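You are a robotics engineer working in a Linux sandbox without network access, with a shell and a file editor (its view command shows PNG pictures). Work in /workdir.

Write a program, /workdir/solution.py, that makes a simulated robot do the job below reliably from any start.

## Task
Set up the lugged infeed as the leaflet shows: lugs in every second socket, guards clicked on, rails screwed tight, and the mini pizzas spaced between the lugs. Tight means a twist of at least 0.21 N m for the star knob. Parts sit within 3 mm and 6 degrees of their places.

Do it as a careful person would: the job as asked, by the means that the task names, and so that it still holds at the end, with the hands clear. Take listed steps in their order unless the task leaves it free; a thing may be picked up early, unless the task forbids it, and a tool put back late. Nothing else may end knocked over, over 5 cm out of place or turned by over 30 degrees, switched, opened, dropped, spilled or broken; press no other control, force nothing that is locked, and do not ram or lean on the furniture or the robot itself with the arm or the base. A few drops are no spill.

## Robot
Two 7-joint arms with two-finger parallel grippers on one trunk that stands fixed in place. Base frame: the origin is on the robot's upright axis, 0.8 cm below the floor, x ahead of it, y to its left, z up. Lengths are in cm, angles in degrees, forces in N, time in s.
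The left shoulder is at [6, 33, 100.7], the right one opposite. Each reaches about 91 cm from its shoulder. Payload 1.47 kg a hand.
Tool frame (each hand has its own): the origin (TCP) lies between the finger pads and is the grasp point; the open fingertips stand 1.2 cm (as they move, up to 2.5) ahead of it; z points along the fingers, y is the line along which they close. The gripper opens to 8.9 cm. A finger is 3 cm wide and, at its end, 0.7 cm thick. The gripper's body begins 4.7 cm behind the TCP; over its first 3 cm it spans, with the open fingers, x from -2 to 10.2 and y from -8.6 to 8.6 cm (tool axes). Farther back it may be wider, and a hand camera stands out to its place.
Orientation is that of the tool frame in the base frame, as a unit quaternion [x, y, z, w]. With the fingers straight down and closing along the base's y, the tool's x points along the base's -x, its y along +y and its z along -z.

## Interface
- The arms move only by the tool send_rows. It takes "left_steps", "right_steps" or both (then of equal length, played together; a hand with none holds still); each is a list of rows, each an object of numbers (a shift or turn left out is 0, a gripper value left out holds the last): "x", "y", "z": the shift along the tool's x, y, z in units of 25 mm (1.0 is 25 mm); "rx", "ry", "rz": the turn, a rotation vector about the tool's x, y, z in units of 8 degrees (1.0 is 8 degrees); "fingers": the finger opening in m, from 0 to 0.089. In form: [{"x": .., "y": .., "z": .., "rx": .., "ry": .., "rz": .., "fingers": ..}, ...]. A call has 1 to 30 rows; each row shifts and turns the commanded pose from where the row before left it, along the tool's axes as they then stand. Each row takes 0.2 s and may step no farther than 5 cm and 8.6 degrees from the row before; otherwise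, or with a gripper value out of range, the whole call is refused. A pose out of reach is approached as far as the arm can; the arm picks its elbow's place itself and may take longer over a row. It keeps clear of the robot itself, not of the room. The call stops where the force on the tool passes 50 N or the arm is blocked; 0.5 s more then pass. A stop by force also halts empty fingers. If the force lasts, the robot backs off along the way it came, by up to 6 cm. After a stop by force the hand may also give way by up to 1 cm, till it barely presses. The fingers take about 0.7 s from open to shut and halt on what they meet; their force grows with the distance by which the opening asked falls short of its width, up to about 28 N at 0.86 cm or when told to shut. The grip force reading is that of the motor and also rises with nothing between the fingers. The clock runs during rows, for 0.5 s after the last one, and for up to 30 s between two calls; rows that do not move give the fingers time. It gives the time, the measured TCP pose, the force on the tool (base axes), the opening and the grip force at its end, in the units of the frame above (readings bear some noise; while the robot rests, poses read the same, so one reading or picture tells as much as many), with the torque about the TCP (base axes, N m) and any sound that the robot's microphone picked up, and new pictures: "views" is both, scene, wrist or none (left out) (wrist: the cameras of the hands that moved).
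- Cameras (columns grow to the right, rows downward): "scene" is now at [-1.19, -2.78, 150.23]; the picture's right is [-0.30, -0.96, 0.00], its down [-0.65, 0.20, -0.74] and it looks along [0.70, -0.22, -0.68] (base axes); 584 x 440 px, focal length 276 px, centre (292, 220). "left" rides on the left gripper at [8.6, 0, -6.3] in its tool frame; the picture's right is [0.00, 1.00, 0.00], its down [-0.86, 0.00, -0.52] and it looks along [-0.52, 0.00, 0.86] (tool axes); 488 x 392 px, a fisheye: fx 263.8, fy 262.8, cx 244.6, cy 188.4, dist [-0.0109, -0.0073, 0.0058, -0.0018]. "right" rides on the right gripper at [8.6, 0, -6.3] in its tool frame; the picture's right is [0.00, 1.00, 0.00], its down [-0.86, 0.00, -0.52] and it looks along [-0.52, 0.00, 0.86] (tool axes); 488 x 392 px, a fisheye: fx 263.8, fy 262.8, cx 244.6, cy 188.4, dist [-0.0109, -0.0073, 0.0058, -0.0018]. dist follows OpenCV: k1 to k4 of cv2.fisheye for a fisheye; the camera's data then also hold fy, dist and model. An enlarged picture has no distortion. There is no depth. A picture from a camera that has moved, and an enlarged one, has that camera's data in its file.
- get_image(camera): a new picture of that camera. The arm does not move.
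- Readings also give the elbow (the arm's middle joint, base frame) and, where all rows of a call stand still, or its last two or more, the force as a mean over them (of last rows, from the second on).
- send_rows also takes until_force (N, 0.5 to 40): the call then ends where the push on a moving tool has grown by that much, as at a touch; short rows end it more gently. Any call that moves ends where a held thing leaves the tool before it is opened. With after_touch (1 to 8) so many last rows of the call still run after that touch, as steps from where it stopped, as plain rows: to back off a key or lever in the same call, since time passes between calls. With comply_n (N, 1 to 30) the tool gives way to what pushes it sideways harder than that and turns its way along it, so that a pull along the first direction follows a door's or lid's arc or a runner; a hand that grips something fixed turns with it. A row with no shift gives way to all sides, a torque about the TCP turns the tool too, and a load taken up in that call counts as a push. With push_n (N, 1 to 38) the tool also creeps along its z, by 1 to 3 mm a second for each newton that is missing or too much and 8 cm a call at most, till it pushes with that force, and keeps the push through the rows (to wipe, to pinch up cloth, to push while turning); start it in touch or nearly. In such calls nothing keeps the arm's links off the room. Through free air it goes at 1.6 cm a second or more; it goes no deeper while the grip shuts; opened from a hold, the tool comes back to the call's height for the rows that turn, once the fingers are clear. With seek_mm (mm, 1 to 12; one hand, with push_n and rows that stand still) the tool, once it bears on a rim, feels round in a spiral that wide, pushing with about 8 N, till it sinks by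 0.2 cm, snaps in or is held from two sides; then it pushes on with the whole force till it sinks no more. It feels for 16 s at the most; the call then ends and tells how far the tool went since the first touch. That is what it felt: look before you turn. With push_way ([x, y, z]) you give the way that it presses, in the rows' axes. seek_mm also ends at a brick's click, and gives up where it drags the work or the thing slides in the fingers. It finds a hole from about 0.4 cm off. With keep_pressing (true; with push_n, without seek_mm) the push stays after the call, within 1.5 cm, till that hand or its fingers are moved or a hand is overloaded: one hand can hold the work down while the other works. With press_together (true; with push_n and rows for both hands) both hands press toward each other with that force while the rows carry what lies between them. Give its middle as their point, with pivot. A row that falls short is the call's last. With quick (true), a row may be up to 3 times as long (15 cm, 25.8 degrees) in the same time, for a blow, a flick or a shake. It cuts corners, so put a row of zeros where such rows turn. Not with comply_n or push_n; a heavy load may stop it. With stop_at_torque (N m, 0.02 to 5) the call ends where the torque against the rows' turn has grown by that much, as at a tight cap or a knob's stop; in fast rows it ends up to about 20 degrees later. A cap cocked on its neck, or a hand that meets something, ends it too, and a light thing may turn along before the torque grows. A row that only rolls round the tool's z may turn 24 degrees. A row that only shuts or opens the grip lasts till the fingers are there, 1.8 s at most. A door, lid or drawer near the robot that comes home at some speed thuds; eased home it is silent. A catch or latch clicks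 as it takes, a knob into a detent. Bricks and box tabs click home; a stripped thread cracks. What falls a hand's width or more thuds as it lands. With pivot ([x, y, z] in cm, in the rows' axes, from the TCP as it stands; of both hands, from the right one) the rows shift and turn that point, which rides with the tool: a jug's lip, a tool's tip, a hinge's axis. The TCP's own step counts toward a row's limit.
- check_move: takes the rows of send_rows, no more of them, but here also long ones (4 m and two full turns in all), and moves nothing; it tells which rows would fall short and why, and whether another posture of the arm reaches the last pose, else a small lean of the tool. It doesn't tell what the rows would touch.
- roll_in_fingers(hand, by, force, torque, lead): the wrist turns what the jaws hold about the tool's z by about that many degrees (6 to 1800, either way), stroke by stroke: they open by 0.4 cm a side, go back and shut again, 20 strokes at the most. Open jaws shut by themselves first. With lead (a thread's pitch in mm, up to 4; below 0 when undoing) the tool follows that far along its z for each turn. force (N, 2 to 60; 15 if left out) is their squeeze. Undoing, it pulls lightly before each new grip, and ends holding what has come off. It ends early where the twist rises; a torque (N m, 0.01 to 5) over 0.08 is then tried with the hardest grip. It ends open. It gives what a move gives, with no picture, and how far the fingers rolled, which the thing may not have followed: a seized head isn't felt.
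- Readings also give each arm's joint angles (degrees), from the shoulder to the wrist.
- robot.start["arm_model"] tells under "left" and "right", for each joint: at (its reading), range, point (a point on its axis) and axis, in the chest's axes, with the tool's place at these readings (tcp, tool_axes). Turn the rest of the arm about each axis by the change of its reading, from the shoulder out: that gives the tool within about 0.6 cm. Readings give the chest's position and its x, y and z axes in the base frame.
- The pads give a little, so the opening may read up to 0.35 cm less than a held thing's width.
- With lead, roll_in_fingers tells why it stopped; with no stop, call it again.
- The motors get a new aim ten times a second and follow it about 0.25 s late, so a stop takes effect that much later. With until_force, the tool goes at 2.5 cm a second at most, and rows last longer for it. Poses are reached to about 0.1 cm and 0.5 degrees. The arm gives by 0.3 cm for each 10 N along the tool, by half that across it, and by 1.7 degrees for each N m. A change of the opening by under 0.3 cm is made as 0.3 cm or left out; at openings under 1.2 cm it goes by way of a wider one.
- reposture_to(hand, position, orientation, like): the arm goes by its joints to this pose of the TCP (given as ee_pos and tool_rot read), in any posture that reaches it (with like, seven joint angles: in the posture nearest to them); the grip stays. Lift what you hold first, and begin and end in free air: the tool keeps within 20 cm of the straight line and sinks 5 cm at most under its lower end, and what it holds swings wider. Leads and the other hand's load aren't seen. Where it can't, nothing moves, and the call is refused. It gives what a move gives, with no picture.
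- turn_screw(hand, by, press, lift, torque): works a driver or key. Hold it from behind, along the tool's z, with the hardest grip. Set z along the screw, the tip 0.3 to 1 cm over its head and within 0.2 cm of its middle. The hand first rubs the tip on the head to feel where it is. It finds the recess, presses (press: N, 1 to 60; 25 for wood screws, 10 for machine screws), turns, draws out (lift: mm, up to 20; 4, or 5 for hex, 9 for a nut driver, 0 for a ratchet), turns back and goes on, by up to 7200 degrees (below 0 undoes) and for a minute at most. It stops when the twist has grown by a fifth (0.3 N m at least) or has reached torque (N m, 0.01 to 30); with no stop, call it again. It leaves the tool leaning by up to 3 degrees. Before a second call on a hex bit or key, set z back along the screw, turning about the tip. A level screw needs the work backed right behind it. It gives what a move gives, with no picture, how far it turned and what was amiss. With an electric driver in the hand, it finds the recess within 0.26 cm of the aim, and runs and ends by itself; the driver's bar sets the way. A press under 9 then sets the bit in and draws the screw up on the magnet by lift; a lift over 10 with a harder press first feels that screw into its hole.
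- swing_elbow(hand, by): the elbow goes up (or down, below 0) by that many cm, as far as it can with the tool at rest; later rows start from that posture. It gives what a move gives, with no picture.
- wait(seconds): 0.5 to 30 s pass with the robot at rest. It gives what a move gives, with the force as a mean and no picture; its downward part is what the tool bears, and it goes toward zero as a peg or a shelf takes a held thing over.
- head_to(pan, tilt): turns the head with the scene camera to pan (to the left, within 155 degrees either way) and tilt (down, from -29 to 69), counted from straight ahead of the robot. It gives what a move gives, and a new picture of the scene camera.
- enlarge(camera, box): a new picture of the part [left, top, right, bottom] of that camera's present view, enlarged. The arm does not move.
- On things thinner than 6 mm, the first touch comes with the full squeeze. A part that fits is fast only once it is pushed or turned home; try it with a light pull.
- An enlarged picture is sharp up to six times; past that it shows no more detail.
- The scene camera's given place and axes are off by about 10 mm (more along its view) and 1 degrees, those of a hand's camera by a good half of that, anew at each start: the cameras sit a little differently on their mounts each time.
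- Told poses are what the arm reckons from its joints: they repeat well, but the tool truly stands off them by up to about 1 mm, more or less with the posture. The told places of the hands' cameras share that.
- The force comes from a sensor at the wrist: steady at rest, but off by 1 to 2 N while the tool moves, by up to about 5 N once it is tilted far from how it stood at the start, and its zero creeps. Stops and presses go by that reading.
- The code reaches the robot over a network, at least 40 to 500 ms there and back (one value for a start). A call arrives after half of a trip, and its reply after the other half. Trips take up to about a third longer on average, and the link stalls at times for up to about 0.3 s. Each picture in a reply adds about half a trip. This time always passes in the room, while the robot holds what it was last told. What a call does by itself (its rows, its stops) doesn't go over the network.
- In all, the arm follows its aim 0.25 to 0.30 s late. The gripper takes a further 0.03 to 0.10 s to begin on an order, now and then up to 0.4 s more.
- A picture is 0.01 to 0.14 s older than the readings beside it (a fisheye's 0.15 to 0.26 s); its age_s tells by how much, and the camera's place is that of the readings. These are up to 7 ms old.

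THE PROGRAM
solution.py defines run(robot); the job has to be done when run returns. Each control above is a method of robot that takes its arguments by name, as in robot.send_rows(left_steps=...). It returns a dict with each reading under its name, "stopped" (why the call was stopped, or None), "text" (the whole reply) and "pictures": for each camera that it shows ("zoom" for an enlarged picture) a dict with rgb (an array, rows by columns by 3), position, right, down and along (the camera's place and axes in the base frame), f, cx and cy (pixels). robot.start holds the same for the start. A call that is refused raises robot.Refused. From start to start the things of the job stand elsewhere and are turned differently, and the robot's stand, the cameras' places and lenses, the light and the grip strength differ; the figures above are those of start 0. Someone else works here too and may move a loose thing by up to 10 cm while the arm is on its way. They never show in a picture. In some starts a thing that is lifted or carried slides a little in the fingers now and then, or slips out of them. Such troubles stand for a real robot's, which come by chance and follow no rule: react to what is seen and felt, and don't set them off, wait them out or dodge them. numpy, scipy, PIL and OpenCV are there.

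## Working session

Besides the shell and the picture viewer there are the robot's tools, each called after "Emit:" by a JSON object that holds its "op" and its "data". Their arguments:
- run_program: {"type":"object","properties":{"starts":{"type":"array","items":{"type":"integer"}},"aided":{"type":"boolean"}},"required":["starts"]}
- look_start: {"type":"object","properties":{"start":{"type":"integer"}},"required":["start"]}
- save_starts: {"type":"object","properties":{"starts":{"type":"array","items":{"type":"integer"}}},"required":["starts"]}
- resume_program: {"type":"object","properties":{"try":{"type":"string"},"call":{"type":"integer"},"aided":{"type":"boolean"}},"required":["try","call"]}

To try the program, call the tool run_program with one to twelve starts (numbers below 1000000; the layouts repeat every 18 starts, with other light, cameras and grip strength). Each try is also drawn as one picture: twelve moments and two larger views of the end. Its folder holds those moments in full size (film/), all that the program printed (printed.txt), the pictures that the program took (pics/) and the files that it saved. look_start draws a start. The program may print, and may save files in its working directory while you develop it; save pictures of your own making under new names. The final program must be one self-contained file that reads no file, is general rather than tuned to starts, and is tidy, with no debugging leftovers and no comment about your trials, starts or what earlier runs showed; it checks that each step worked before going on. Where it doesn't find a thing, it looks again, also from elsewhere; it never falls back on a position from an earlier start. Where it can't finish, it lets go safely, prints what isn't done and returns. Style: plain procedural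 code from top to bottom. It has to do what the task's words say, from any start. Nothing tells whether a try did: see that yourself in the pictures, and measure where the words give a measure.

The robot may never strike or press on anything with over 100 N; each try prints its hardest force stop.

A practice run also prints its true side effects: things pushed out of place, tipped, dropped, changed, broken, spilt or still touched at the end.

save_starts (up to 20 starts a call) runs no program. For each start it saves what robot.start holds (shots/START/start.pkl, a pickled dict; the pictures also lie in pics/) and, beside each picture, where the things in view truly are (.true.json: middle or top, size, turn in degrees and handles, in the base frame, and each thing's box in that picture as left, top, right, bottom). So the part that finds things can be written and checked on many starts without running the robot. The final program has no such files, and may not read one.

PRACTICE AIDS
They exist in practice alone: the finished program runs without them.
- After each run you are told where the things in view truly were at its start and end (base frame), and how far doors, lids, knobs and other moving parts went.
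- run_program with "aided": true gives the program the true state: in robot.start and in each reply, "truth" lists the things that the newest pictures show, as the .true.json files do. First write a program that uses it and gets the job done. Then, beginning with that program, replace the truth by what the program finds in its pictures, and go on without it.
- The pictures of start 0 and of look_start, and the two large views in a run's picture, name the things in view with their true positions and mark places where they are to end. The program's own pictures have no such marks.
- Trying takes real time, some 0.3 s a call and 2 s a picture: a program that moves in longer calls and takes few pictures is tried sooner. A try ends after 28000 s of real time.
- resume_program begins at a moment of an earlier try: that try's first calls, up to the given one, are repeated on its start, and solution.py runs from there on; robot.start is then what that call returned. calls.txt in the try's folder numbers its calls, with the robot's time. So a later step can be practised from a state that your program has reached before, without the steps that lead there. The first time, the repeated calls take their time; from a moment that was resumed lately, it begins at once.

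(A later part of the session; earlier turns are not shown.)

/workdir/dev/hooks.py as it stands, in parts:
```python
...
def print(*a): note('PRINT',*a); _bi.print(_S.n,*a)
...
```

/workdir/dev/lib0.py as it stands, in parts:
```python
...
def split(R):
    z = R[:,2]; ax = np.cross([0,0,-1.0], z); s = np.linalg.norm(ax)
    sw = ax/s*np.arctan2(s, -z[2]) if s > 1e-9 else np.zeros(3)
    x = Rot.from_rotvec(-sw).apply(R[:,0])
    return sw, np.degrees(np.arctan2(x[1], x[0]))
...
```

View /tmp/ends49.png

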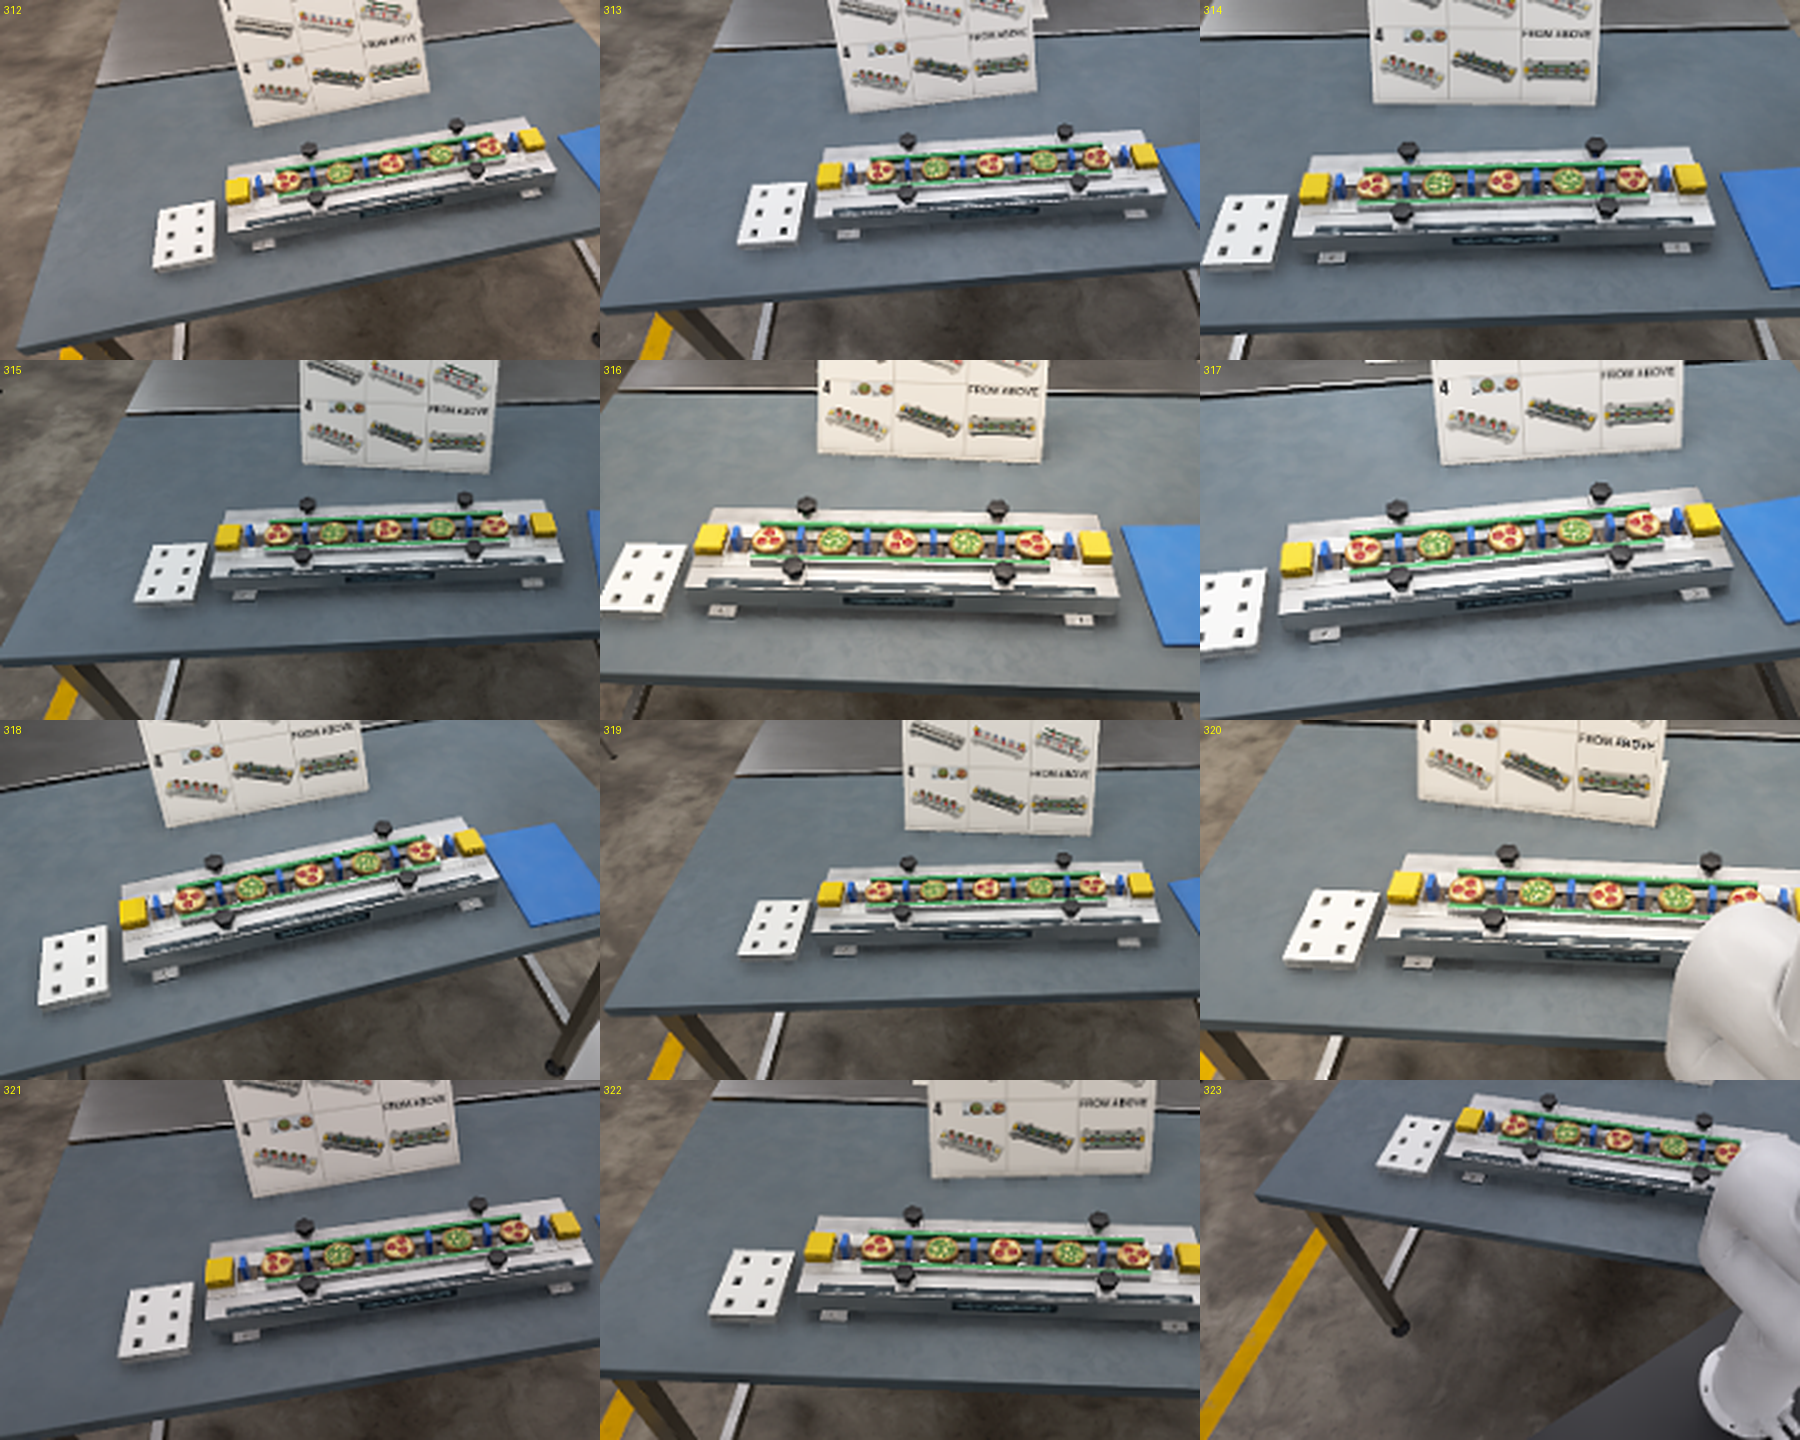

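```bash
cd /workdir && cp solution.py /tmp/solution_final2.py && cat dev/build.sh && bash dev/build.sh && wc -l solution.py
```

```text
#!/bin/bash
cd /workdir; cat src/[a-y]_*.py "$@" dev/hooks.py > solution.py; python3 -c "import ast;ast.parse(open('solution.py').read())"; python3 -m pyflakes solution.py 2>/dev/null | head; wc -l solution.py
2206 solution.py
2206 solution.py
```

Emit:
{"op": "run_program", "data": {"starts": [313,318]}}

```text
start 313: the program ran to its end; ended at 2018 s after 1289 calls; force stops 0; side effects: none; picture: runs/050_start313/film.png
truly, at the start (base frame, cm): pusher lug middle [59.2, 31.6, 77.1], turned -93.0 degrees; pusher lug middle [58.9, 26.6, 77.1], turned -93.0 degrees; pusher lug middle [63.7, 31.4, 77.1], turned -93.0 degrees; pusher lug middle [63.4, 26.4, 77.1], turned -93.0 degrees; pusher lug middle [68.2, 31.2, 77.1], turned -93.0 degrees; pusher lug middle [67.9, 26.2, 77.1], turned -93.0 degrees; guide rail middle [83.8, 17.0, 74.9], turned -100.0 degrees; guide rail middle [79.6, -34.5, 74.9], turned -87.0 degrees; pepperoni mini pizza middle [51.6, -50.8, 75.8], turned -86.0 degrees; spinach mini pizza middle [68.1, -57.7, 75.8], turned -36.0 degrees; pepperoni mini pizza middle [52.1, -58.8, 75.8], turned 14.0 degrees; spinach mini pizza middle [59.6, -50.3, 75.8], turned 64.0 degrees; pepperoni mini pizza middle [67.6, -49.7, 75.8], turned 114.0 degrees; sprocket guard middle [51.3, 8.2, 75.2], turned -98.0 degrees; sprocket guard middle [51.8, -26.7, 75.2], turned -102.0 degrees; star knob middle [54.7, 1.1, 75.5], turned 167.0 degrees
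truly, at the end (base frame, cm): pusher lug middle [66.9, 14.2, 79.8], turned -93.0 degrees; pusher lug middle [65.5, -15.7, 79.8], turned -93.0 degrees; pusher lug middle [66.4, 4.3, 79.8], turned -93.0 degrees; pusher lug middle [65.1, -25.7, 79.8], turned -93.0 degrees; pusher lug middle [65.9, -5.7, 79.8], turned -93.0 degrees; pusher lug middle [64.6, -35.7, 79.8], turned -92.0 degrees; guide rail middle [60.1, -10.4, 79.9], turned -93.0 degrees; guide rail middle [71.3, -11.0, 79.9], turned 88.0 degrees; pepperoni mini pizza middle [65.8, -10.7, 80.0], turned -71.0 degrees; spinach mini pizza middle [65.3, -20.7, 80.0], turned -21.0 degrees; pepperoni mini pizza middle [64.8, -30.7, 80.0], turned 44.0 degrees; spinach mini pizza middle [66.2, -0.7, 80.0], turned 78.0 degrees; pepperoni mini pizza middle [66.8, 9.3, 80.0], turned 129.0 degrees; sprocket guard middle [67.1, 18.1, 80.2], turned -93.0 degrees; sprocket guard middle [64.4, -39.6, 80.2], turned -93.0 degrees; star knob middle [72.9, 4.0, 81.0], turned 165.0 degrees
1285 The infeed is set up.

start 318: the program ran to its end; ended at 2218 s after 1311 calls; force stops 0; side effects: none; picture: runs/050_start318/film.png
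truly, at the start (base frame, cm): pusher lug middle [57.1, 30.2, 77.4], turned -89.0 degrees; pusher lug middle [57.1, 25.2, 77.4], turned -89.0 degrees; pusher lug middle [61.6, 30.3, 77.4], turned -89.0 degrees; pusher lug middle [61.6, 25.3, 77.4], turned -89.0 degrees; pusher lug middle [66.1, 30.4, 77.4], turned -89.0 degrees; pusher lug middle [66.1, 25.4, 77.4], turned -89.0 degrees; guide rail middle [82.1, 10.4, 75.2], turned -97.0 degrees; guide rail middle [82.2, -37.3, 75.2], turned -80.0 degrees; pepperoni mini pizza middle [53.4, -49.6, 76.1], turned -91.0 degrees; spinach mini pizza middle [69.2, -58.0, 76.1], turned -41.0 degrees; pepperoni mini pizza middle [53.2, -57.6, 76.1], turned 9.0 degrees; spinach mini pizza middle [61.4, -49.8, 76.1], turned 59.0 degrees; pepperoni mini pizza middle [69.4, -50.0, 76.1], turned 109.0 degrees; sprocket guard middle [53.8, 4.6, 75.5], turned -68.0 degrees; sprocket guard middle [54.3, -27.9, 75.5], turned -88.0 degrees; star knob middle [50.8, 24.9, 75.8], turned 6.0 degrees
truly, at the end (base frame, cm): pusher lug middle [65.8, 13.4, 80.1], turned -89.0 degrees; pusher lug middle [66.3, -16.6, 80.1], turned -89.0 degrees; pusher lug middle [66.0, 3.3, 80.1], turned -89.0 degrees; pusher lug middle [66.3, -26.6, 80.1], turned -89.0 degrees; pusher lug middle [66.1, -6.6, 80.1], turned -89.0 degrees; pusher lug middle [66.5, -36.6, 80.1], turned -90.0 degrees; guide rail middle [60.6, -11.6, 80.2], turned -89.0 degrees; guide rail middle [71.8, -11.5, 80.2], turned 91.0 degrees; pepperoni mini pizza middle [66.2, -11.6, 80.3], turned -78.0 degrees; spinach mini pizza middle [66.4, -21.7, 80.3], turned -33.0 degrees; pepperoni mini pizza middle [66.5, -31.7, 80.3], turned 34.0 degrees; spinach mini pizza middle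 [66.2, -1.6, 80.3], turned 75.0 degrees; pepperoni mini pizza middle [66.0, 8.3, 80.3], turned 138.0 degrees; sprocket guard middle [65.8, 17.3, 80.5], turned -89.0 degrees; sprocket guard middle [66.6, -40.5, 80.5], turned -89.0 degrees; star knob middle [59.5, 3.3, 81.3], turned 58.0 degrees
999 Trying again, since the knob is not where it was.
1228 Trying again, since the part is not in the fingers.
1307 The infeed is set up.
```

```bash
cd /workdir && python dev/summ.py 050_start313 050_start318 | cut -c1-260; python - <<'E'
import re,numpy as np
for r in ('050_start313',):
    rows=[]
    for l in open(f'/workdir/runs/{r}/log.txt'):
        m=re.search(r' F\[(.*?)\]',l)
        if m:
            f=np.array([float(x) for x in m[1].split()]); rows.append((np.linalg.norm(f),l[:200].rstrip()))
    rows.sort(reverse=True)
    for f,l in rows[:14]: print(round(f,1),l)
E
cat dev/hooks.py | head -130
```

```text
== 050_start313
right  0.01[11, 3, 3, 3, 3, 3, 3, 3] [-0.16  0.29 -0.5 ] [-0.27  0.41 -0.12] (65.71,-10.74,78.98 y-92.6 t0.0) -92.63
left  0.01[11, 3, 3, 3, 3, 3, 3, 3] [ 0.04 -0.28  0.  ] [-0.27 -0.04  0.29] (65.63,-10.73,78.87 y-92.7 t0.0) -92.67
 0.02 0.01 L L L L L L L
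118 fit . lug 25,0: [l0] 1.03 0.00 [r0] -0.03
157 fit . lug 15,0: [l0] 0.00 [r0] 0.00
194 fit . lug 5,0: [l22] 1.21 -0.01
215 fit . lug -5,0: [l4] -0.01
231 fit . lug -15,0: [l0] 0.02
248 fit . lug -25,0: [l0] 0.00
264 fit . guard 29,0: [r0] 0.02 [r0] 0.13 0.14 snap
308 fit . guard -29,0: [l0] 0.10 0.13 snap
335 fit_rail . rail 25,17: -0.11 [c] -0.03 -0.07 [s] 0.05
387 fit_rail . rail -25,17: -0.12 [d] -0.18 [c] -0.04 -0.08 [s] 1.40 1.45 1.44 1.42 1.39 1.40 1.41 1.40 1.43 1.39 1.41 1.40 1.40 1.42 1.39 1.38 1.41 1.41 1.43 1.39 1.41 1.42 1.38 1.39 1.42 1.39 1.41 1.38 1.28 1.35 1.32 1.30 1.39 0.03
554 fit_rail . rail 0,4:
557 fit . knob 15,7: [r0] 0.13+++++++++++++++++ T-0.16+-.00++.05+.14+.20+.22+.34+.26+.27+.23+.21
702 fit . knob 15,-7: [r0] 0.13+++++++++++++++++ T-0.1+.04++.10+.15+.22+.18+.26+.39
825 fit . knob -15,7: [l16] 0.05+++++++++++++++++++++++++++++++++++ T-0.08+.12+.17+.16++.11+.26+.28+.35+.30+.34
1025 fit . knob -15,-7: [l0] 0.10+++++++++++++++++ T0.02++-.01+.06+.14+.17+.19+.27+.34+.44
1156 fit . pizza -20,0: [r12] -0.01
1178 fit . pizza -10,0: [r0] 0.01
1199 fit . pizza 0,0: [r0] 0.01
1219 fit . pizza 10,0: [r0] -0.03
1240 fit . pizza 20,0: [r0] -0.03 <1285 PRINT The infeed is set up.>
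1289   2018  END cpu 40
== 050_start318
right  0.01[11, 3, 3, 3, 3, 3, 3, 3] [-0.22 -0.04 -0.49] [-0.14 -0.16  0.39] (66.11,-11.78,79.11 y-89.4 t0.0) -89.37
left  0.01[11, 2, 3, 3, 3, 3, 3, 3] [-0.02 -0.13 -0.82] [ 0.11  0.23 -0.23] (66.09,-11.64,79.24 y-89.2 t0.0) -89.18
 0.04 0.07 L L L L L L L
114 fit . lug 25,0: [l0] 0.03 [r0] 1.13 0.01
155 fit . lug 15,0: [l0] 0.00 [r0] 1.06 0.01
193 fit . lug 5,0: [l30] 1.07 -0.00
217 fit . lug -5,0: [l4] 0.00
232 fit . lug -15,0: [l0] 0.03
247 fit . lug -25,0: [l0] 1.04 1.03 1.07 1.20 1.39 0.02
279 fit . guard 29,0: [r4] -0.01 [r0] 0.12 0.12 snap
324 fit . guard -29,0: [r4] 0.00 [l0] 0.12 0.15 snap
369 fit_rail . rail 25,17: -0.17 [c] -0.09 -0.12 [s] -0.04
423 fit_rail . rail -25,17: -0.10 [d] -0.14 [c] -0.06 -0.08 [s] 0.33
491 fit_rail . rail 0,4:
494 fit . knob 15,7: [r0] 0.04+++++++++++++++++ T-0.21+-.05++.08+.11+.15+.21+.33+.34+.32+.24+.24+.18
648 fit . knob 15,-7: [r0] 0.03+++++++++++++++++ T-0.09+-.11++.05+.07+.22+.22+.33+.32+.27+.26
785 fit . knob -15,7: [l12] 0.15+++++++++++++++++++++++++++++++++++ T-0.04++.05+.12+.01+.19+.29+.19+.31+.23+.33+.29
991 fit . knob -15,-7: [l0] <999 the knob is not where it was.> L E0.98 [l0] 0.09+++++++++++++++++ T0.11++.00+.06+.12+.14+.21+.20+.10+.36+.36
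1150 fit . pizza -20,0: [r8] -0.02
1173 fit . pizza -10,0: [r0] -0.03
1196 fit . pizza 0,0: [r0] 0.44
1217 fit . pizza 10,0: [r0] <1227 the held thing left the tool; the commanded p> <1228 the part is not in the fingers.> L E1.00 [r0] -0.02
1262 fit . pizza 20,0: [r0] 0.05 <1307 PRINT The infeed is set up.>
1311   2218  END cpu 60
9.1 1065   1666     close_on left 3.08  -> None at(-14.96,-6.49,4.98 y150.1 t179.7) F[4.33 8.01 0.9 ] T[-0.25  0.14  0.01] w3.1 g27.5 J[34 34 -7 91  5 54 82]
8.3  935   1482     twist left [72.88  3.95 79.59] -120.00 8 stop_at_torque=0.12 -> True at(-15.30,6.53,4.98 y0.4 t163.8) F[5.22 6.15 2.  ] T[-0.14  0.18  0.04] w3.17 g28.1 J[  8  63  26  48  -8  67 -70]
8.1  191    302    lower right (65.04,-25.68,82.64 y-2.6 t179.5) 10  -> 0.00 at(14.97,-0.01,3.66 y89.9 t179.2) F[ 0.66 -5.58  5.9 ] T[-0.2   0.07  0.01] w1.01 g27.8 J[10 33 -3 95  1 52  9]
7.4 1112   1744     twist left [59.79  4.56 79.59] -4 2  -> True at(-14.98,-6.49,4.40 y138.7 t179.6) F[3.61 6.38 0.8 ] T[-0.13  0.38  0.34] w3.1 g28.1 J[32 35 -5 92  4 54 72]
7.1  588    920     twist right [ 71.56 -26.02  79.7 ] -240.00 23.90 stop_at_torque=0.12 -> True at(15.03,6.46,5.10 y-60.0 t179.9) F[ 1.   -6.56  2.6 ] T[-0.02  0.04  0.02] w3.1 g27.9 J[ 27  49 -32  72  2
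7.0  916   1446     twist left [72.88  3.95 79.59] -120.00 23.90 stop_at_torque=0.12 -> True at(-15.29,6.52,5.10 y0.2 t163.8) F[4.57 5.02 1.7 ] T[-0.16  0.04  0.04] w3.2 g27.6 J[  8  63  26  47  -8  68 -7
6.7 1002   1574     twist left [72.88  3.95 79.59] -4 2  -> True at(-14.90,6.32,4.82 y105.6 t163.5) F[5.68 2.67 2.3 ] T[ 0.13 -0.02  0.77] w3.17 g28.2 J[31 51 -8 68 -5 48 42]
6.7 1067   1671     twist left [59.79  4.56 79.59] -240.00 23.90 stop_at_torque=0.12 -> True at(-14.97,-6.46,4.89 y-90.0 t179.7) F[3.96 5.29 0.9 ] T[-0.17  0.1   0.01] w3.1 g28.5 J[   0   40   36   90  -2
6.7  858   1334     twist left [72.88  3.95 79.59] -120.00 23.90 stop_at_torque=0.12 -> True at(-15.28,6.52,5.57 y0.0 t163.8) F[3.65 5.38 1.4 ] T[-0.01  0.04  0.02] w3.28 g27.9 J[  8  62  26  47  -8  68 -
6.6 1147   1783     twist left [59.79  4.56 79.59] -4 2  -> True at(-14.97,-6.49,4.32 y119.6 t179.6) F[3.96 5.29 0.7 ] T[-0.03  0.27  0.71] w3.17 g28.2 J[29 35 -1 92  1 54 54]
6.6 1126   1760     twist left [59.79  4.56 79.59] -4 2  -> True at(-14.98,-6.47,4.36 y131.3 t179.6) F[2.83 5.94 0.6 ] T[0.24 0.07 0.41] w3.1 g27.9 J[31 35 -4 92  3 54 65]
6.6  884   1383     twist left [72.88  3.95 79.59] -120.00 23.90 stop_at_torque=0.12 -> True at(-15.28,6.53,5.32 y-0.1 t163.9) F[5.13 3.84 1.5 ] T[0.04 0.18 0.03] w3.24 g28.1 J[  8  63  26  47  -8  68 -71
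6.6  891   1397     twist left [72.88  3.95 79.59] -120.00 23.90 stop_at_torque=0.12 -> True at(-15.22,6.52,5.27 y-0.0 t163.5) F[3.47 4.97 2.5 ] T[-0.31  0.16  0.01] w3.24 g27.9 J[  8  63  26  47  -8  68
6.4 1009   1582     twist left [72.88  3.95 79.59] -4 2  -> True at(-14.92,6.37,4.81 y101.5 t163.9) F[5.05 3.24 2.3 ] T[ 0.06 -0.33  0.69] w3.2 g27.9 J[30 50 -7 69 -5 48 38]


# ==== DEV HOOKS
import pickle as _pk, time as _tm, traceback as _tb, builtins as _bi
np.set_printoptions(suppress=True,precision=2,linewidth=220)
class _S: drop=None; drops={}; t=0; n=0; depth=0; truth=None; f=None; job=None; views=0
def note(*a):
    if _S.f is None: _S.f=open('log.txt','w')
    _bi.print(f'{_S.n:4d} {_S.t:6.0f} '+' '*_S.depth,*a,file=_S.f,flush=True)
def print(*a): note('PRINT',*a); _bi.print(_S.n,*a)
def _p(P): return f'({P[0,3]:.2f},{P[1,3]:.2f},{P[2,3]:.2f} y{yaw_of(P):.1f} t{tilt_of(P):.1f})'
def _f(x):
    if isinstance(x,np.ndarray): return _p(x) if x.shape==(4,4) else (str(x) if x.size<8 else 'arr')
    if isinstance(x,SimpleNamespace):
        if hasattr(x,'name'): return x.name+''.join(f'#{i}' for i,k in enumerate(FALLEN) if k is x)
        if hasattr(x,'kind'): return _f(x.kind)+_p(x.pose)+(f'?{x.quality:.2f}' if getattr(x,'doubtful',0) else '')
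        if hasattr(x,'grasp'): return f'leg[{x.arm.name} c{x.cost:.0f} {_f(x.grasp)} end{_p(x.end)} {x.final} {getattr(x,"stroke","")}]' if hasattr(x,'end') else f'any[{x.arm.name} c{x.cost:.0f} {_f(x.grasp)} w{x.grasp.opening}]'
        if hasattr(x,'pinch'): return f'rleg[{x.arm.name} x{x.pinch.middle[0]:.1f} c{x.pinch.cost:.0f} r{x.pinch.roll} end{_p(x.end)}]'
        if hasattr(x,'width'): return f'grasp{_p(x.pose)}'
        return '.'
    if isinstance(x,(float,np.floating)): return f'{x:.2f}'
    if isinstance(x,tuple): return '('+','.join(map(_f,x))+')'
    if isinstance(x,list): return f'list{len(x)}'
    return str(x)[:40]
def _state(a): return f'at{_p(inv(a.bed)@a.pose)} F{a.force@a.bed[:3,:3]} T{a.torque@a.bed[:3,:3]} w{a.opening} g{a.squeeze} J{np.round(a.joints).astype(int)}'
def _wrap(name,state=False,pre=False,post=None):
    g=globals()
    if name not in g: return
    fn=g[name]
    def w(*a,**k):
        args=' '.join(map(_f,a))+' '+' '.join(f'{q}={_f(v)}' for q,v in k.items())
        if pre: note('>',name,args)
        _S.depth+=1
        try: r=fn(*a,**k)
        finally: _S.depth-=1
        if not pre or r is not None: note(name,'' if pre else args,'->',_f(r),_state(a[0]) if state else '')
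        if post: post(r,*a)
        return r
    g[name]=w
class _R:
    def __init__(s,r): s.r=r; s.start=r.start; s.Refused=r.Refused
    def __getattr__(s,n):
        def call(**k):
            _S.n+=1
            cut=None
            if _S.drop and n=='send_rows':
                key=[q for q in k if q.endswith('_steps')][0]; rows=k[key]; cut=int(_S.rng.integers(0,len(rows)))
                k[key]=rows[:cut+2]; rows[cut]['fingers']=min(.089,_S.drop/100+.012); _S.drop=None
            try: r=getattr(s.r,n)(**k)
            except s.r.Refused as e: note('REFUSED',n,e); raise
            if cut is not None: r=dict(r,stopped=f'stopped in row {cut+1}: FORCED the held thing left the tool')
            _S.t=r.get('time',_S.t); _S.truth=r.get('truth',_S.truth)
            h=[l for l in r['text'].splitlines() if l.startswith('heard')]
            if h: note('HEARD',h)
            if r['stopped'] and 'as much as was asked' not in r['stopped']: note('STOP',r['stopped'][:150])
            return r
        return call
_ALL=KINDS[:2]+[RAIL]+KINDS[2:]+FALLEN
def _pp(p): return p and dict(vars(p),kind=[k is p.kind for k in _ALL].index(True))
def _save(job,name):
    arms=[dict({k:v for k,v in vars(a).items() if k not in('robot','other')},lens=dict(a.lens,rgb=np.zeros(a.lens['rgb'].shape[:2]+(0,)))) for a in job.hands]
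    _pk.dump(dict(arms=arms,use=[a.name for a in job.arms],fixtures=job.fixtures,parts=[*map(_pp,job.parts)],ghosts=[*map(_pp,job.ghosts)],astray=_pp(job.astray)),open(name,'wb'))
def _load(robot):
    import base64,zlib
    d=_pk.loads(zlib.decompress(base64.b64decode(_JOB))); arms=[SimpleNamespace(**a,robot=robot) for a in d['arms']]
    arms[0].other,arms[1].other=arms[1],arms[0]
    for a in arms: take_readings(a,robot.start); a.aim=a.pose; a.parked=a.parked and not _MID
    U=lambda p:p and SimpleNamespace(**dict(p,kind=_ALL[p['kind']]))
    return SimpleNamespace(looks=0,random=np.random.default_rng(0),robot=robot,hands=arms,arms=[a for n in d['use'] for a in arms if a.name==n],fixtures=d['fixtures'],astray=U(d['astray']),ghosts=[*map(U,d['ghosts'])],parts=[*map(U,d['parts'])])
_find=find
def find(job,*a):
    _S.job=job; _save(job,f'job{_S.n}.pkl'); return _find(job,*a)
def _view(v,arm,pic):
    _pk.dump(dict(n=_S.n,hand=arm.name,mount=arm.mount,gain=arm.gain,bed=arm.bed,camera=arm.camera,opening=arm.opening,truth=_S.truth,pic=dict(pic,rgb=cv2.imencode('.png',pic['rgb'])[1])),open('views.pkl','ab'))
def _truth(r,arm,part,*a):
    note('    now',_f(part))
    T=[t for t in _S.truth or [] if part.kind.name in t['name']]
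    if T:
        t=min(T,key=lambda t:norm(t['centre']-(arm.bed@part.pose)[:3,3])); note('    true',apply(inv(arm.bed),t['centre']),round(t['yaw']-yaw_of(arm.bed),1),t['tilt'])
_hv=hand_view
def hand_view(arm,pic):
    v=_hv(arm,pic); _view(v,arm,pic); return v
_ms=measure
def measure(*a,**k):
    r=_ms(*a,**k); _S.q=r[0]; return r
for _n in ('fit','pick','put','press_guard','screw_knob','fit_rail','drag_rail','carry_rail','seat_rail','tip_rail','pinch_rail','free','dislodge','slide'): _wrap(_n,pre=True)
for _n in ('lower','twist','close_on','travel','go','let_go'): _wrap(_n,state=True)
for _n in ('camera_error','route','any_grasp','find_bed','bed_in_scene','held_twist'): _wrap(_n)
_wrap('greenest_line'); _wrap('survey_rail',post=lambda r,*a:note('    q',round(_S.q,2)))
_lr=locate_rail
def locate_rail(job,rail):
    _S.job=job; _S.kind='rail'; _save(job,f'job{_S.n}.pkl'); _lr(job,rail); note('locate_rail',rail.lie); _truth(0,job.arms[0],rail)
_wrap('inspect',post=lambda r,j,*a:(note('    q',round(_S.q,2)),_truth(r,*a)))
_wrap('feel_deck',pre=True); _wrap('look_down'); _wrap('best_posture'); _wrap('examine',post=lambda r,j,p,*_:_truth(r,j.arms[0],p)); _wrap('start_thread',pre=True)
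_wrap('adjust',post=lambda r,a,S,*_:note('    ',[len(s[1]) for s in S],a.mount[:3,3],turn_of(a.mount),_p(a.bed),round(yaw_of(a.bed),2)))
_wrap('note_parts',post=lambda r,job,*a:note('    parts',*[_f(p) for p in job.parts if not p.fitted]))
_carry=carry
def carry(job,arm,part,held,tool):
    _carry(job,arm,part,held,tool); note('carried',_p(inv(arm.bed)@arm.pose@held))
    if _S.truth and part.kind.righted is None and globals().get('_INHAND'):
        look_closely(arm,apply(arm.pose@held,box(3,3,(0,4))))
        T=[t for t in _S.truth if part.kind.name in t['name'] and norm(t['centre']-arm.pose[:3,3])<6]
        if T: note('INHAND',apply(inv(arm.pose),T[0]['centre'])-apply(held,(0,0,bounds(part.kind)[1][2]/2)),T[0]['tilt'])
_tr=follow
def follow(arm,*a):
    if arm.width and _S.drops.get(_S.kind,0)>0 and _S.rng.random()<_S.p:
        _S.drops[_S.kind]-=1; _S.drop=max(arm.width,5.4*(_S.kind=='pizza'))
    return _tr(arm,*a)
_find2=find
def find(job,kind,*a): _S.kind=kind.name; return _find2(job,kind,*a)
_run=run
def run(robot):
    _S.rng=np.random.default_rng(int(robot.start['pictures']['left']['rgb'].sum()) if robot.start.get('pictures',{}).get('left') else 1); _S.drops=dict(globals().get('_DROPS',{})); _S.p=globals().get('_P',.4); _S.kind=None
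    try: _run(_R(robot))
    except Exception: note(_tb.format_exc()); raise
    note('END cpu',round(_tm.process_time()))
    if 'truth' in robot.start and _S.job:
        T=robot.get_image(camera='scene')['truth']; b=_S.job.arms[0].bed
        P={round(l[0]/5)*5:t['centre'] for t in T for l in [apply(inv(b),t['centre'])] if 'lug' in t['name'] and abs(l[1])<.5 and abs(l[2]-.9)<.4 and abs(l[0])<26}
        if len(P)>2:
            u=np.array(list(P)); A=np.linalg.lstsq(np.c_[np.ones(len(u)),u],np.array(list(P.values())),rcond=None)[0]; b=upright(A[0]-.89*UP,bearing(A[1]))
        G={'lug':[(x,0,.89) for x in SOCKET_XS[::2]],'guard':[(x,0,1.3) for x in (-28.9,28.9)],'rail':[(0,y,1.05) for y in (-5.6,5.6)],'knob':box(15,6.55,(2.07,)),'pizza':[(x,0,1.15) for x in SOCKET_XS[1::2]]}
        note('END verdict',*[f"{k}x{len(E)} {max(E)[0]:.2f}/{max(e[1] for e in E)}" for k,g in G.items() for E in [[(norm(np.subtract(g,apply(inv(b),t['centre'])),axis=1).min(),t['tilt']) for t in T if k in t['name'] and 'board' not in t['name'] and 'tray' not in t['name']]] if E])

_take=take_readings
def take_readings(arm,reply): _take(arm,reply); arm.force=np.array(reply[arm.name+'_wrist_force'])
```

```bash
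cd /workdir && cat src/g_rails.py
```

```text
# ---------------------------------------------------------------- finding and handling the rails

RAIL_HOVER = 2.7
EASY_ROLL, MOST_ROLL = 18, 26
ROLLS = sorted(range(-MOST_ROLL, MOST_ROLL + 1, 2), key=abs)
TURNING_PLACE = np.array([4.45, -2.5, DECK_Z])


def greenest_line(job, view, bed, plane, turns, leeway):
    """The greenest line of a rail's length near a plane's origin: its share of green, and pose."""
    red, green, blue = cv2.split(cv2.GaussianBlur(view.rgb, (0, 0), 0.7))
    shade = cv2.dilate(np.clip(np.minimum(green - red - 4, green - blue + 2) / 8, 0, 1), disc(1))
    for part in job.parts:
        if part.kind is RAIL:
            pieces = [box((x, x + 2), (-0.8, 1.1), (0, 1.9)) for x in range(-23, 23, 2)]
            shade[silhouette(view, pieces, bed @ part.pose, 2)] = 0
    shades = SimpleNamespace(**{**vars(view), "rgb": shade * ~view.hidden})
    lines = []
    for turn in turns:
        plan = plan_view(shades, bed @ plane @ upright((0, 0, 0), turn), np.add(leeway, (22, 0)), 4)
        means = cv2.GaussianBlur(cv2.blur(plan.rgb, (177, 1))[:, 88:-88], (0, 0), 6, sigmaY=1)
        _, share, _, middle = cv2.minMaxLoc(means)
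        pose = upright(point_at(plan, middle[0] + 88, middle[1]), yaw_of(plan.corner))
        lines.append((share, inv(bed) @ pose))
    return max(lines, key=lambda found: found[0])


def find_rail(job, rail):
    """Finds a rail roughly, looking at a slant so that some green shows however it lies."""
    x, y = rail.pose[:2, 3]
    first = (x, max(y - 13, -16))
    spots = sorted([first] + LOOKOUTS, key=lambda spot: norm(np.subtract(spot, first)))
    for spot, leeway in [(spot, 15) for spot in spots[:4]] + [(spot, 45) for spot in spots]:
        arm = nearest_arm(job, (*spot, 0))
        hover_over(arm, (*spot, 0), 19, tilt=45)
        view = look(arm)
        for level in RAIL.levels:
            plane = frame((x, y, level + 0.4))
            share, pose = greenest_line(job, masked(job, view, arm.bed, level), arm.bed,
                                        plane, range(-90, 90), (leeway, leeway))
            if share > 0.45 and on_bed(pose) == (level == DECK_Z):
                rail.pose = pose @ frame((0, 0.75, -0.4))
                return
    raise Unfinished("a rail was not found")


def hole_contrast(view, rail, height):
    """How clearly the holes in both tabs show, were the tabs at this height."""
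    def contrast(x, y):
        circles = [rings((radius, height), middle=(x, y)) for radius in (0.25, 0.85)]
        hole, steel = (np.median(colours_at(view, rail, circle).sum(1)) for circle in circles)
        return np.log((steel + 10) / (hole + 10))

    return max(min(contrast(x - STUD_X, y), contrast(x + STUD_X, y))
               for x, y in product(np.arange(-0.6, 0.65, 0.1), (-3.0, -2.8, -2.6)))


def way_round(view, bed, strip):
    """A rail's pose and how it lies, told by its tabs; flat on the deck, they hardly show."""
    def likelihood(way):
        pose, lie = way
        faint = lie == "upright" and pose[1, 1] * pose[1, 3] < 0
        return hole_contrast(view, bed @ pose, 0.3 if lie == "upright" else 1.4) + 0.3 * faint

    poses = strip, strip @ upright((0, 0.4, 0), 180)
    return max(product(poses, ("upright", "upturned")), key=likelihood)


def lies_along(rail, y):
    return abs(rail.pose[1, 3] - y) < 2 and abs(wrap(yaw_of(rail.pose), 180)) < 4


def has_room(rail):
    """Whether a rail lies where its tabs can't lean on anything."""
    return not on_bed(rail.pose) or (lies_along(rail, -4) and 2.2 < abs(rail.pose[0, 3]) < 7.8)


def survey_rail(job, rail, again=2):
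    """Measures a rail from high over its middle. False if its strip doesn't show from there."""
    arm = nearest_arm(job, rail.pose[:3, 3])
    hover_over(arm, rail.pose[:3, 3], 25)
    view = look(arm)
    share, line_pose = greenest_line(job, view, arm.bed, raised(rail.pose, 1.5),
                                     np.arange(-4, 4.1, 0.5), (12, 3))
    if distance(line_pose, rail.pose) > 8 and share > 0.45 and again:
        rail.pose = shifted(rail.pose, (line_pose - rail.pose)[:3, 3] * (1, 1, 0))
        return survey_rail(job, rail, again - 1)
    quality, pose = measure([view], RAIL, arm.bed @ line_pose @ frame((0, -0.2, -1.5)), (1, 1, 3))
    if quality > RAIL.good:
        rail.pose = inv(arm.bed) @ pose
        if rail.lie is None and has_room(rail):
            rail.pose, rail.lie = way_round(view, arm.bed, rail.pose)
    return quality > RAIL.good


def locate_rail(job, rail):
    """Sees where a rail is and how it lies: upright, upturned, standing on its strip, or None."""
    if not (rail.placed and survey_rail(job, rail)):
        rail.lie = None
        find_rail(job, rail)
        if not survey_rail(job, rail):
            rail.lie = "standing"


def bar_pinch(x, heading, pitch, roll, opening=2.6):
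    """A grip across the bar, with the tool rolled about the bar to reach farther."""
    middle = (x, 0, 0.75 + 0.35 * abs(np.sin(np.radians(roll))))
    pose = frame(middle, (roll, 0, 0)) @ tool_pose((0, 0, 0), heading, lean(pitch, 0))
    lowest = apply(pose, gripper_solids(opening)[:2])[..., 2].min()
    return SimpleNamespace(pose=pose @ frame((0, 0, (0.1 - lowest) / pose[2, 2])),
                           middle=middle, roll=roll, width=1.4, opening=opening,
                           cost=abs(roll) + 0.2 * abs(pitch) + 5 * abs(x))


def tab_pinch(place, heading, pitch, opening=4.2):
    """A grip across a tab, whose sides stay square to the pads however far the tool leans."""
    tip = place + 1.5 * np.sin(np.radians(pitch)) * np.array([0, -1.0 * (heading < 0), 1])
    pose = tool_pose(tip, heading, lean(pitch, heading)) @ frame((0, 0, -tip_ahead(opening)))
    return SimpleNamespace(pose=pose, middle=tip, roll=0, width=3.0, opening=opening, cost=pitch)


def workable(job, arm, tool, opening):
    points = apply(raised(tool, 0.3), gripper_points(opening))
    return effort(arm, tool, RAIL_HOVER) < np.inf and clearance(obstacles(job), points) > 0.3


def first_holds(job, pose, pinches):
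    """The arms and pinches that work on the rail at a pose, the easiest first."""
    options = sorted(product(job.arms, pinches), key=lambda option: option[1].cost + 0.1 * effort(
        option[0], pose @ option[1].pose, RAIL_HOVER))
    return ((arm, pinch) for arm, pinch in options
            if workable(job, arm, pose @ pinch.pose, pinch.opening))


def rail_legs(job, rail, way, pinches, ends_for):
    """The ways to take the rail to an end pose, where the tool is rolled as little as it can be."""
    for arm, pinch in first_holds(job, rail.pose, pinches):
        for roll, end in product([0] if way is drag_rail else ROLLS, ends_for(arm)):
            tool = end @ turned(pinch.pose, (roll - pinch.roll, 0, 0), pinch.middle)
            if workable(job, arm, tool, pinch.width + 1.2):
                yield SimpleNamespace(arm=arm, pinch=pinch, way=way, end=end, tool=arm.bed @ tool)


def tab_pinches(rail, pitches):
    if rail.lie == "standing":
        styles = product(box(STUD_X, (0,), (3.2,)), [90], pitches, [5.6])
    else:
        styles = product(box(STUD_X, (-2.6,), (0.1,)), (90, -90), pitches)
    return [tab_pinch(*style) for style in styles]


def drag_legs(job, rail):
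    """The ways to drag a rail on the table to where it is easier to lift."""
    def strain(pose):
        roll = next((pinch.cost for _, pinch in first_holds(job, pose, lifts)), np.inf)
        return max(roll, EASY_ROLL - 4) + 0.3 * distance(pose, rail.pose)

    lifts = [bar_pinch(0, heading, 0, roll) for heading, roll in product((0, 180), ROLLS)]
    present = strain(rail.pose)
    if present <= EASY_ROLL or rail.pose[1, 3] < 0:
        return
    pinches = tab_pinches(rail, range(0, 56, 4))
    x, yaw = rail.pose[0, 3], 180 * round(yaw_of(rail.pose) / 180)
    nearest = 11.8 if yaw or rail.lie == "standing" else 15.2
    places = [upright((x + np.sign(x) * shift, y, TABLE_Z), yaw)
              for shift, y in product(range(0, 15, 2), np.arange(nearest, 18, 0.9))]
    for cost, place in sorted(zip(map(strain, places), places), key=lambda pair: pair[0]):
        if cost < present - 3:
            yield from rail_legs(job, rail, drag_rail, pinches, lambda arm: [place])


def tip_legs(job, rail):
    """The ways to tip a rail toward the robot: from upside down onto its strip, or on over."""
    pinches = tab_pinches(rail, range(0, 36, 4))
    if rail.lie == "upturned":
        pinches = [tab_pinch(tab, -90, pitch, 3.9)
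                   for tab, pitch in product(box(STUD_X, (-2.6,), (1.2,)), range(0, 16, 4))]
    for arm, pinch in first_holds(job, rail.pose, pinches):
        end = shifted(rail.pose, (0, -0.8, 0))
        yield SimpleNamespace(arm=arm, pinch=pinch, way=tip_rail, end=end)


def carry_legs(job, rail, goal, misses):
    """The ways to carry a rail to the deck: beside its goal, or to the turning place."""
    def berths(arm):
        if rail.lie == "upright":
            return [shifted(goal, (x * arm.side, 0.18 * goal[1, 3], 0)) for x in (10, 7)]
        yaw = 180 if rail.lie == "upturned" else 180 * round(yaw_of(rail.pose) / 180)
        return [upright(TURNING_PLACE * (side, 1, 1), yaw) for side in (arm.side, -arm.side)]

    opening = 2.6 if has_room(rail) else 4.2
    pinches = [bar_pinch(x, heading, 0, roll, opening)
               for x, heading, roll in product(0.6 * np.arange(-14, 15), (0, 180), ROLLS)]
    for pinch in pinches:
        pinch.cost += job.random.uniform(0, 60 * misses) + 200 * (abs(pinch.middle[0]) > 5)
    return rail_legs(job, rail, carry_rail, pinches, berths)


def rail_routes(job, rail, goal, misses):
    """A rail is dragged within easy reach, carried to the deck, righted and set on its studs."""
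    tabs_away, y = rail.pose[1, 1] < 0, goal[1, 3]
    if not on_bed(rail.pose):
        yield from drag_legs(job, rail)
    elif has_room(rail) and (rail.lie == "standing" or (rail.lie == "upturned" and tabs_away)):
        yield from tip_legs(job, rail)
    elif rail.lie == "upright" and lies_along(rail, y) and tabs_away == (y > 0):
        styles = product((0, 2.8, -2.8), (0, 180), PITCHES[:11], ROLLS)
        pinches = [bar_pinch(*style) for style in styles]
        yield from rail_legs(job, rail, seat_rail, pinches, lambda arm: [goal])
    yield from carry_legs(job, rail, goal, misses)


def pinch_rail(arm, rail, pinch):
    """Feels for the surface beside the rail with the fingertips, and shuts them."""
    tool = arm.bed @ rail.pose @ pinch.pose
    go(arm, raised(tool, HOVER), pinch.opening)
    settle(arm, raised(tool, RAIL_HOVER))
    if lower(arm, tool, 3, 0.6) > 0.35:
        raise Mishap("the fingers met something")
    move(arm, arm.aim @ frame((0, 0, 0.6 * np.tan(np.radians(abs(pinch.roll))) - 0.1)))
    close_on(arm, pinch.width)


def drag_rail(arm, leg):
    if not move(arm, raised(leg.tool, arm.aim[2, 3] + 0.1 - leg.tool[2, 3]), 0.4, until_force=15):
        raise Mishap("the rail is stuck")


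def tip_rail(arm, leg):
    edge = apply(arm.bed, leg.end[:3, 3])
    angles = np.linspace(0, min(72, tilt_of(arm.aim) - 95), 16)
    send(arm, [turned(arm.aim, angle * arm.aim[:3, 1], edge) for angle in angles])


def carry_rail(arm, leg):
    """Lifts the rail just over the lugs, turns it round if need be, and lays it on the deck."""
    way, heading = [raised(leg.tool, 2)], heading_and_swing(leg.tool)[0]
    if abs(wrap(heading_and_swing(arm.aim)[0] - heading)) > 90:
        places = apply(arm.bed, box((10 * arm.side,), (2, 0, -2, -4), (7.3,)))
        over = next((place for place in places if reaches(arm, tool_pose(place, 0))), places[-1])
        way[:0] = tool_pose(over, heading + 180), tool_pose(over, heading)
    move(arm, within_reach(arm, raised(arm.aim, 3)), 0.3)
    for pose in way:
        travel(arm, within_reach(arm, pose), CARRY_HEIGHT, 2)
    lower(arm, leg.tool, 4, 0.8)


def seat_rail(arm, leg):
    move(arm, raised(arm.aim, RAIL_HOVER), 0.5)
    move(arm, raised(leg.tool, RAIL_HOVER), 1)
    feel_in(arm, leg.tool, STUD_TOP - DECK_Z, 0.35, 3, (-2, -1, 0, 1, 2))


def fit_rail(job, rail, goal):
    """Brings a rail to its goal and checks that it lies there."""
    forget(job, rail)
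    misses, tabs = 0, box(STUD_X, (0,), (0,))
    for _ in range(30):
        locate_rail(job, rail)
        offsets = np.abs(apply(inv(goal) @ rail.pose, tabs) - tabs)
        if rail.lie == "upright" and np.all(offsets < (0.6, 0.35, 0.6)):
            rail.pose, rail.fitted = goal, True
            job.parts.append(rail)
            return
        if rail.lie == "standing":
            # Seen at a slant, a rail that leans on something is nearer than it seems.
            rail.pose = shifted(rail.pose, (0, -0.8 * (misses % 3), 0))
        leg = next(rail_routes(job, rail, goal, misses), None)
        misses += 1
        if leg is None and misses > 6:
            raise Unfinished("no hand can get at a rail")
        if leg is None:
            rail.placed = False
            continue
        try:
            pinch_rail(leg.arm, rail, leg.pinch)
            rail.placed, misses = False, 0
            leg.way(leg.arm, leg)
            let_go(leg.arm, leg.pinch.width + 1.2)
            rail.pose, rail.placed = leg.end, rail.lie == "upright"
        except (Mishap, job.robot.Refused) as trouble:
            break_off(leg.arm, rail, trouble)
    raise Unfinished("a rail could not be fitted")
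```

```bash
cd /workdir && dev/L 050_start313 387 557 w | cut -c1-230 | grep -v "^ *[0-9]* *[0-9]* *travel" | head -120; sed -n 385,530p runs/049_start313/calls.txt | awk '{printf "%s:%s:%s ", $1,$2,substr($4,1,4)}'
```

```text
385:627.4:send 386:630.5:send 387:631.3:send 388:632.2:send 389:633.9:send 390:634.8:send 391:635.6:send 392:639.3:send 393:640.4:send 394:641.6:send 395:642.7:send 396:645.5:repo 397:647.0:send 398:647.1:get_ 399:648.1:send 400:651.5:repo 401:652.4:send 402:655.0:repo 403:656.1:send 404:657.3:send 405:657.4:get_ 406:660.0:send 407:660.9:send 408:661.0:get_ 409:662.4:send 410:663.8:repo 411:665.1:send 412:666.3:send 413:667.2:send 414:668.0:send 415:668.9:send 416:673.9:send 417:674.8:send 418:675.8:send 419:679.5:send 420:680.5:send 421:682.0:send 422:684.0:send 423:686.0:repo 424:688.0:send 425:688.8:send 426:689.0:get_ 427:690.2:send 428:692.9:repo 429:694.3:send 430:695.7:send 431:696.5:send 432:697.4:send 433:698.4:send 434:703.5:send 435:704.3:send 436:705.6:send 437:708.2:send 438:712.7:send 439:713.6:send 440:714.6:send 441:718.6:send 442:719.7:send 443:720.9:send 444:722.0:send 445:724.2:repo 446:725.1:send 447:728.7:repo 448:728.8:get_ 449:730.1:send 450:733.2:repo 451:734.4:send 452:735.6:send 453:736.6:send 454:741.5:send 455:742.4:send 456:743.6:send 457:745.6:send 458:749.1:send 459:749.9:send 460:750.8:send 461:753.7:send 462:754.6:send 463:755.4:send 464:757.2:send 465:758.0:send 466:758.9:send 467:760.6:send 468:761.4:send 469:762.3:send 470:763.9:send 471:764.7:send 472:765.5:send 473:767.3:send 474:768.2:send 475:769.0:send 476:770.9:send 477:771.9:send 478:772.7:send 479:776.4:send 480:777.4:send 481:778.7:send 482:779.8:send 483:782.8:repo 484:784.0:send 485:784.1:get_ 486:785.9:send 487:786.7:send 488:786.8:get_ 489:788.6:send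 490:790.1:repo 491:791.4:send 492:792.6:send 493:792.7:enla 494:795.7:send 495:797.2:send 496:799.1:send 497:803.6:send 498:804.5:send 499:806.1:send 500:807.0:send 501:809.5:send 502:810.3:send 503:812.6:send 504:815.5:send 505:816.7:send 506:817.6:send 507:819.9:send 508:820.8:send 509:823.0:send 510:825.9:send 511:827.1:send 512:828.1:send 513:830.7:send 514:831.6:send 515:833.8:send 516:836.7:send 517:837.9:send 518:838.8:send 519:841.3:send 520:842.2:send 521:844.4:send 522:847.3:send 523:848.5:send 524:849.4:send 525:851.9:send 526:852.8:send 527:855.0:send 528:857.0:send 529:857.8:send 530:860.9:send cut: invalid byte/character position ‘w’
Try 'cut --help' for more information.
```

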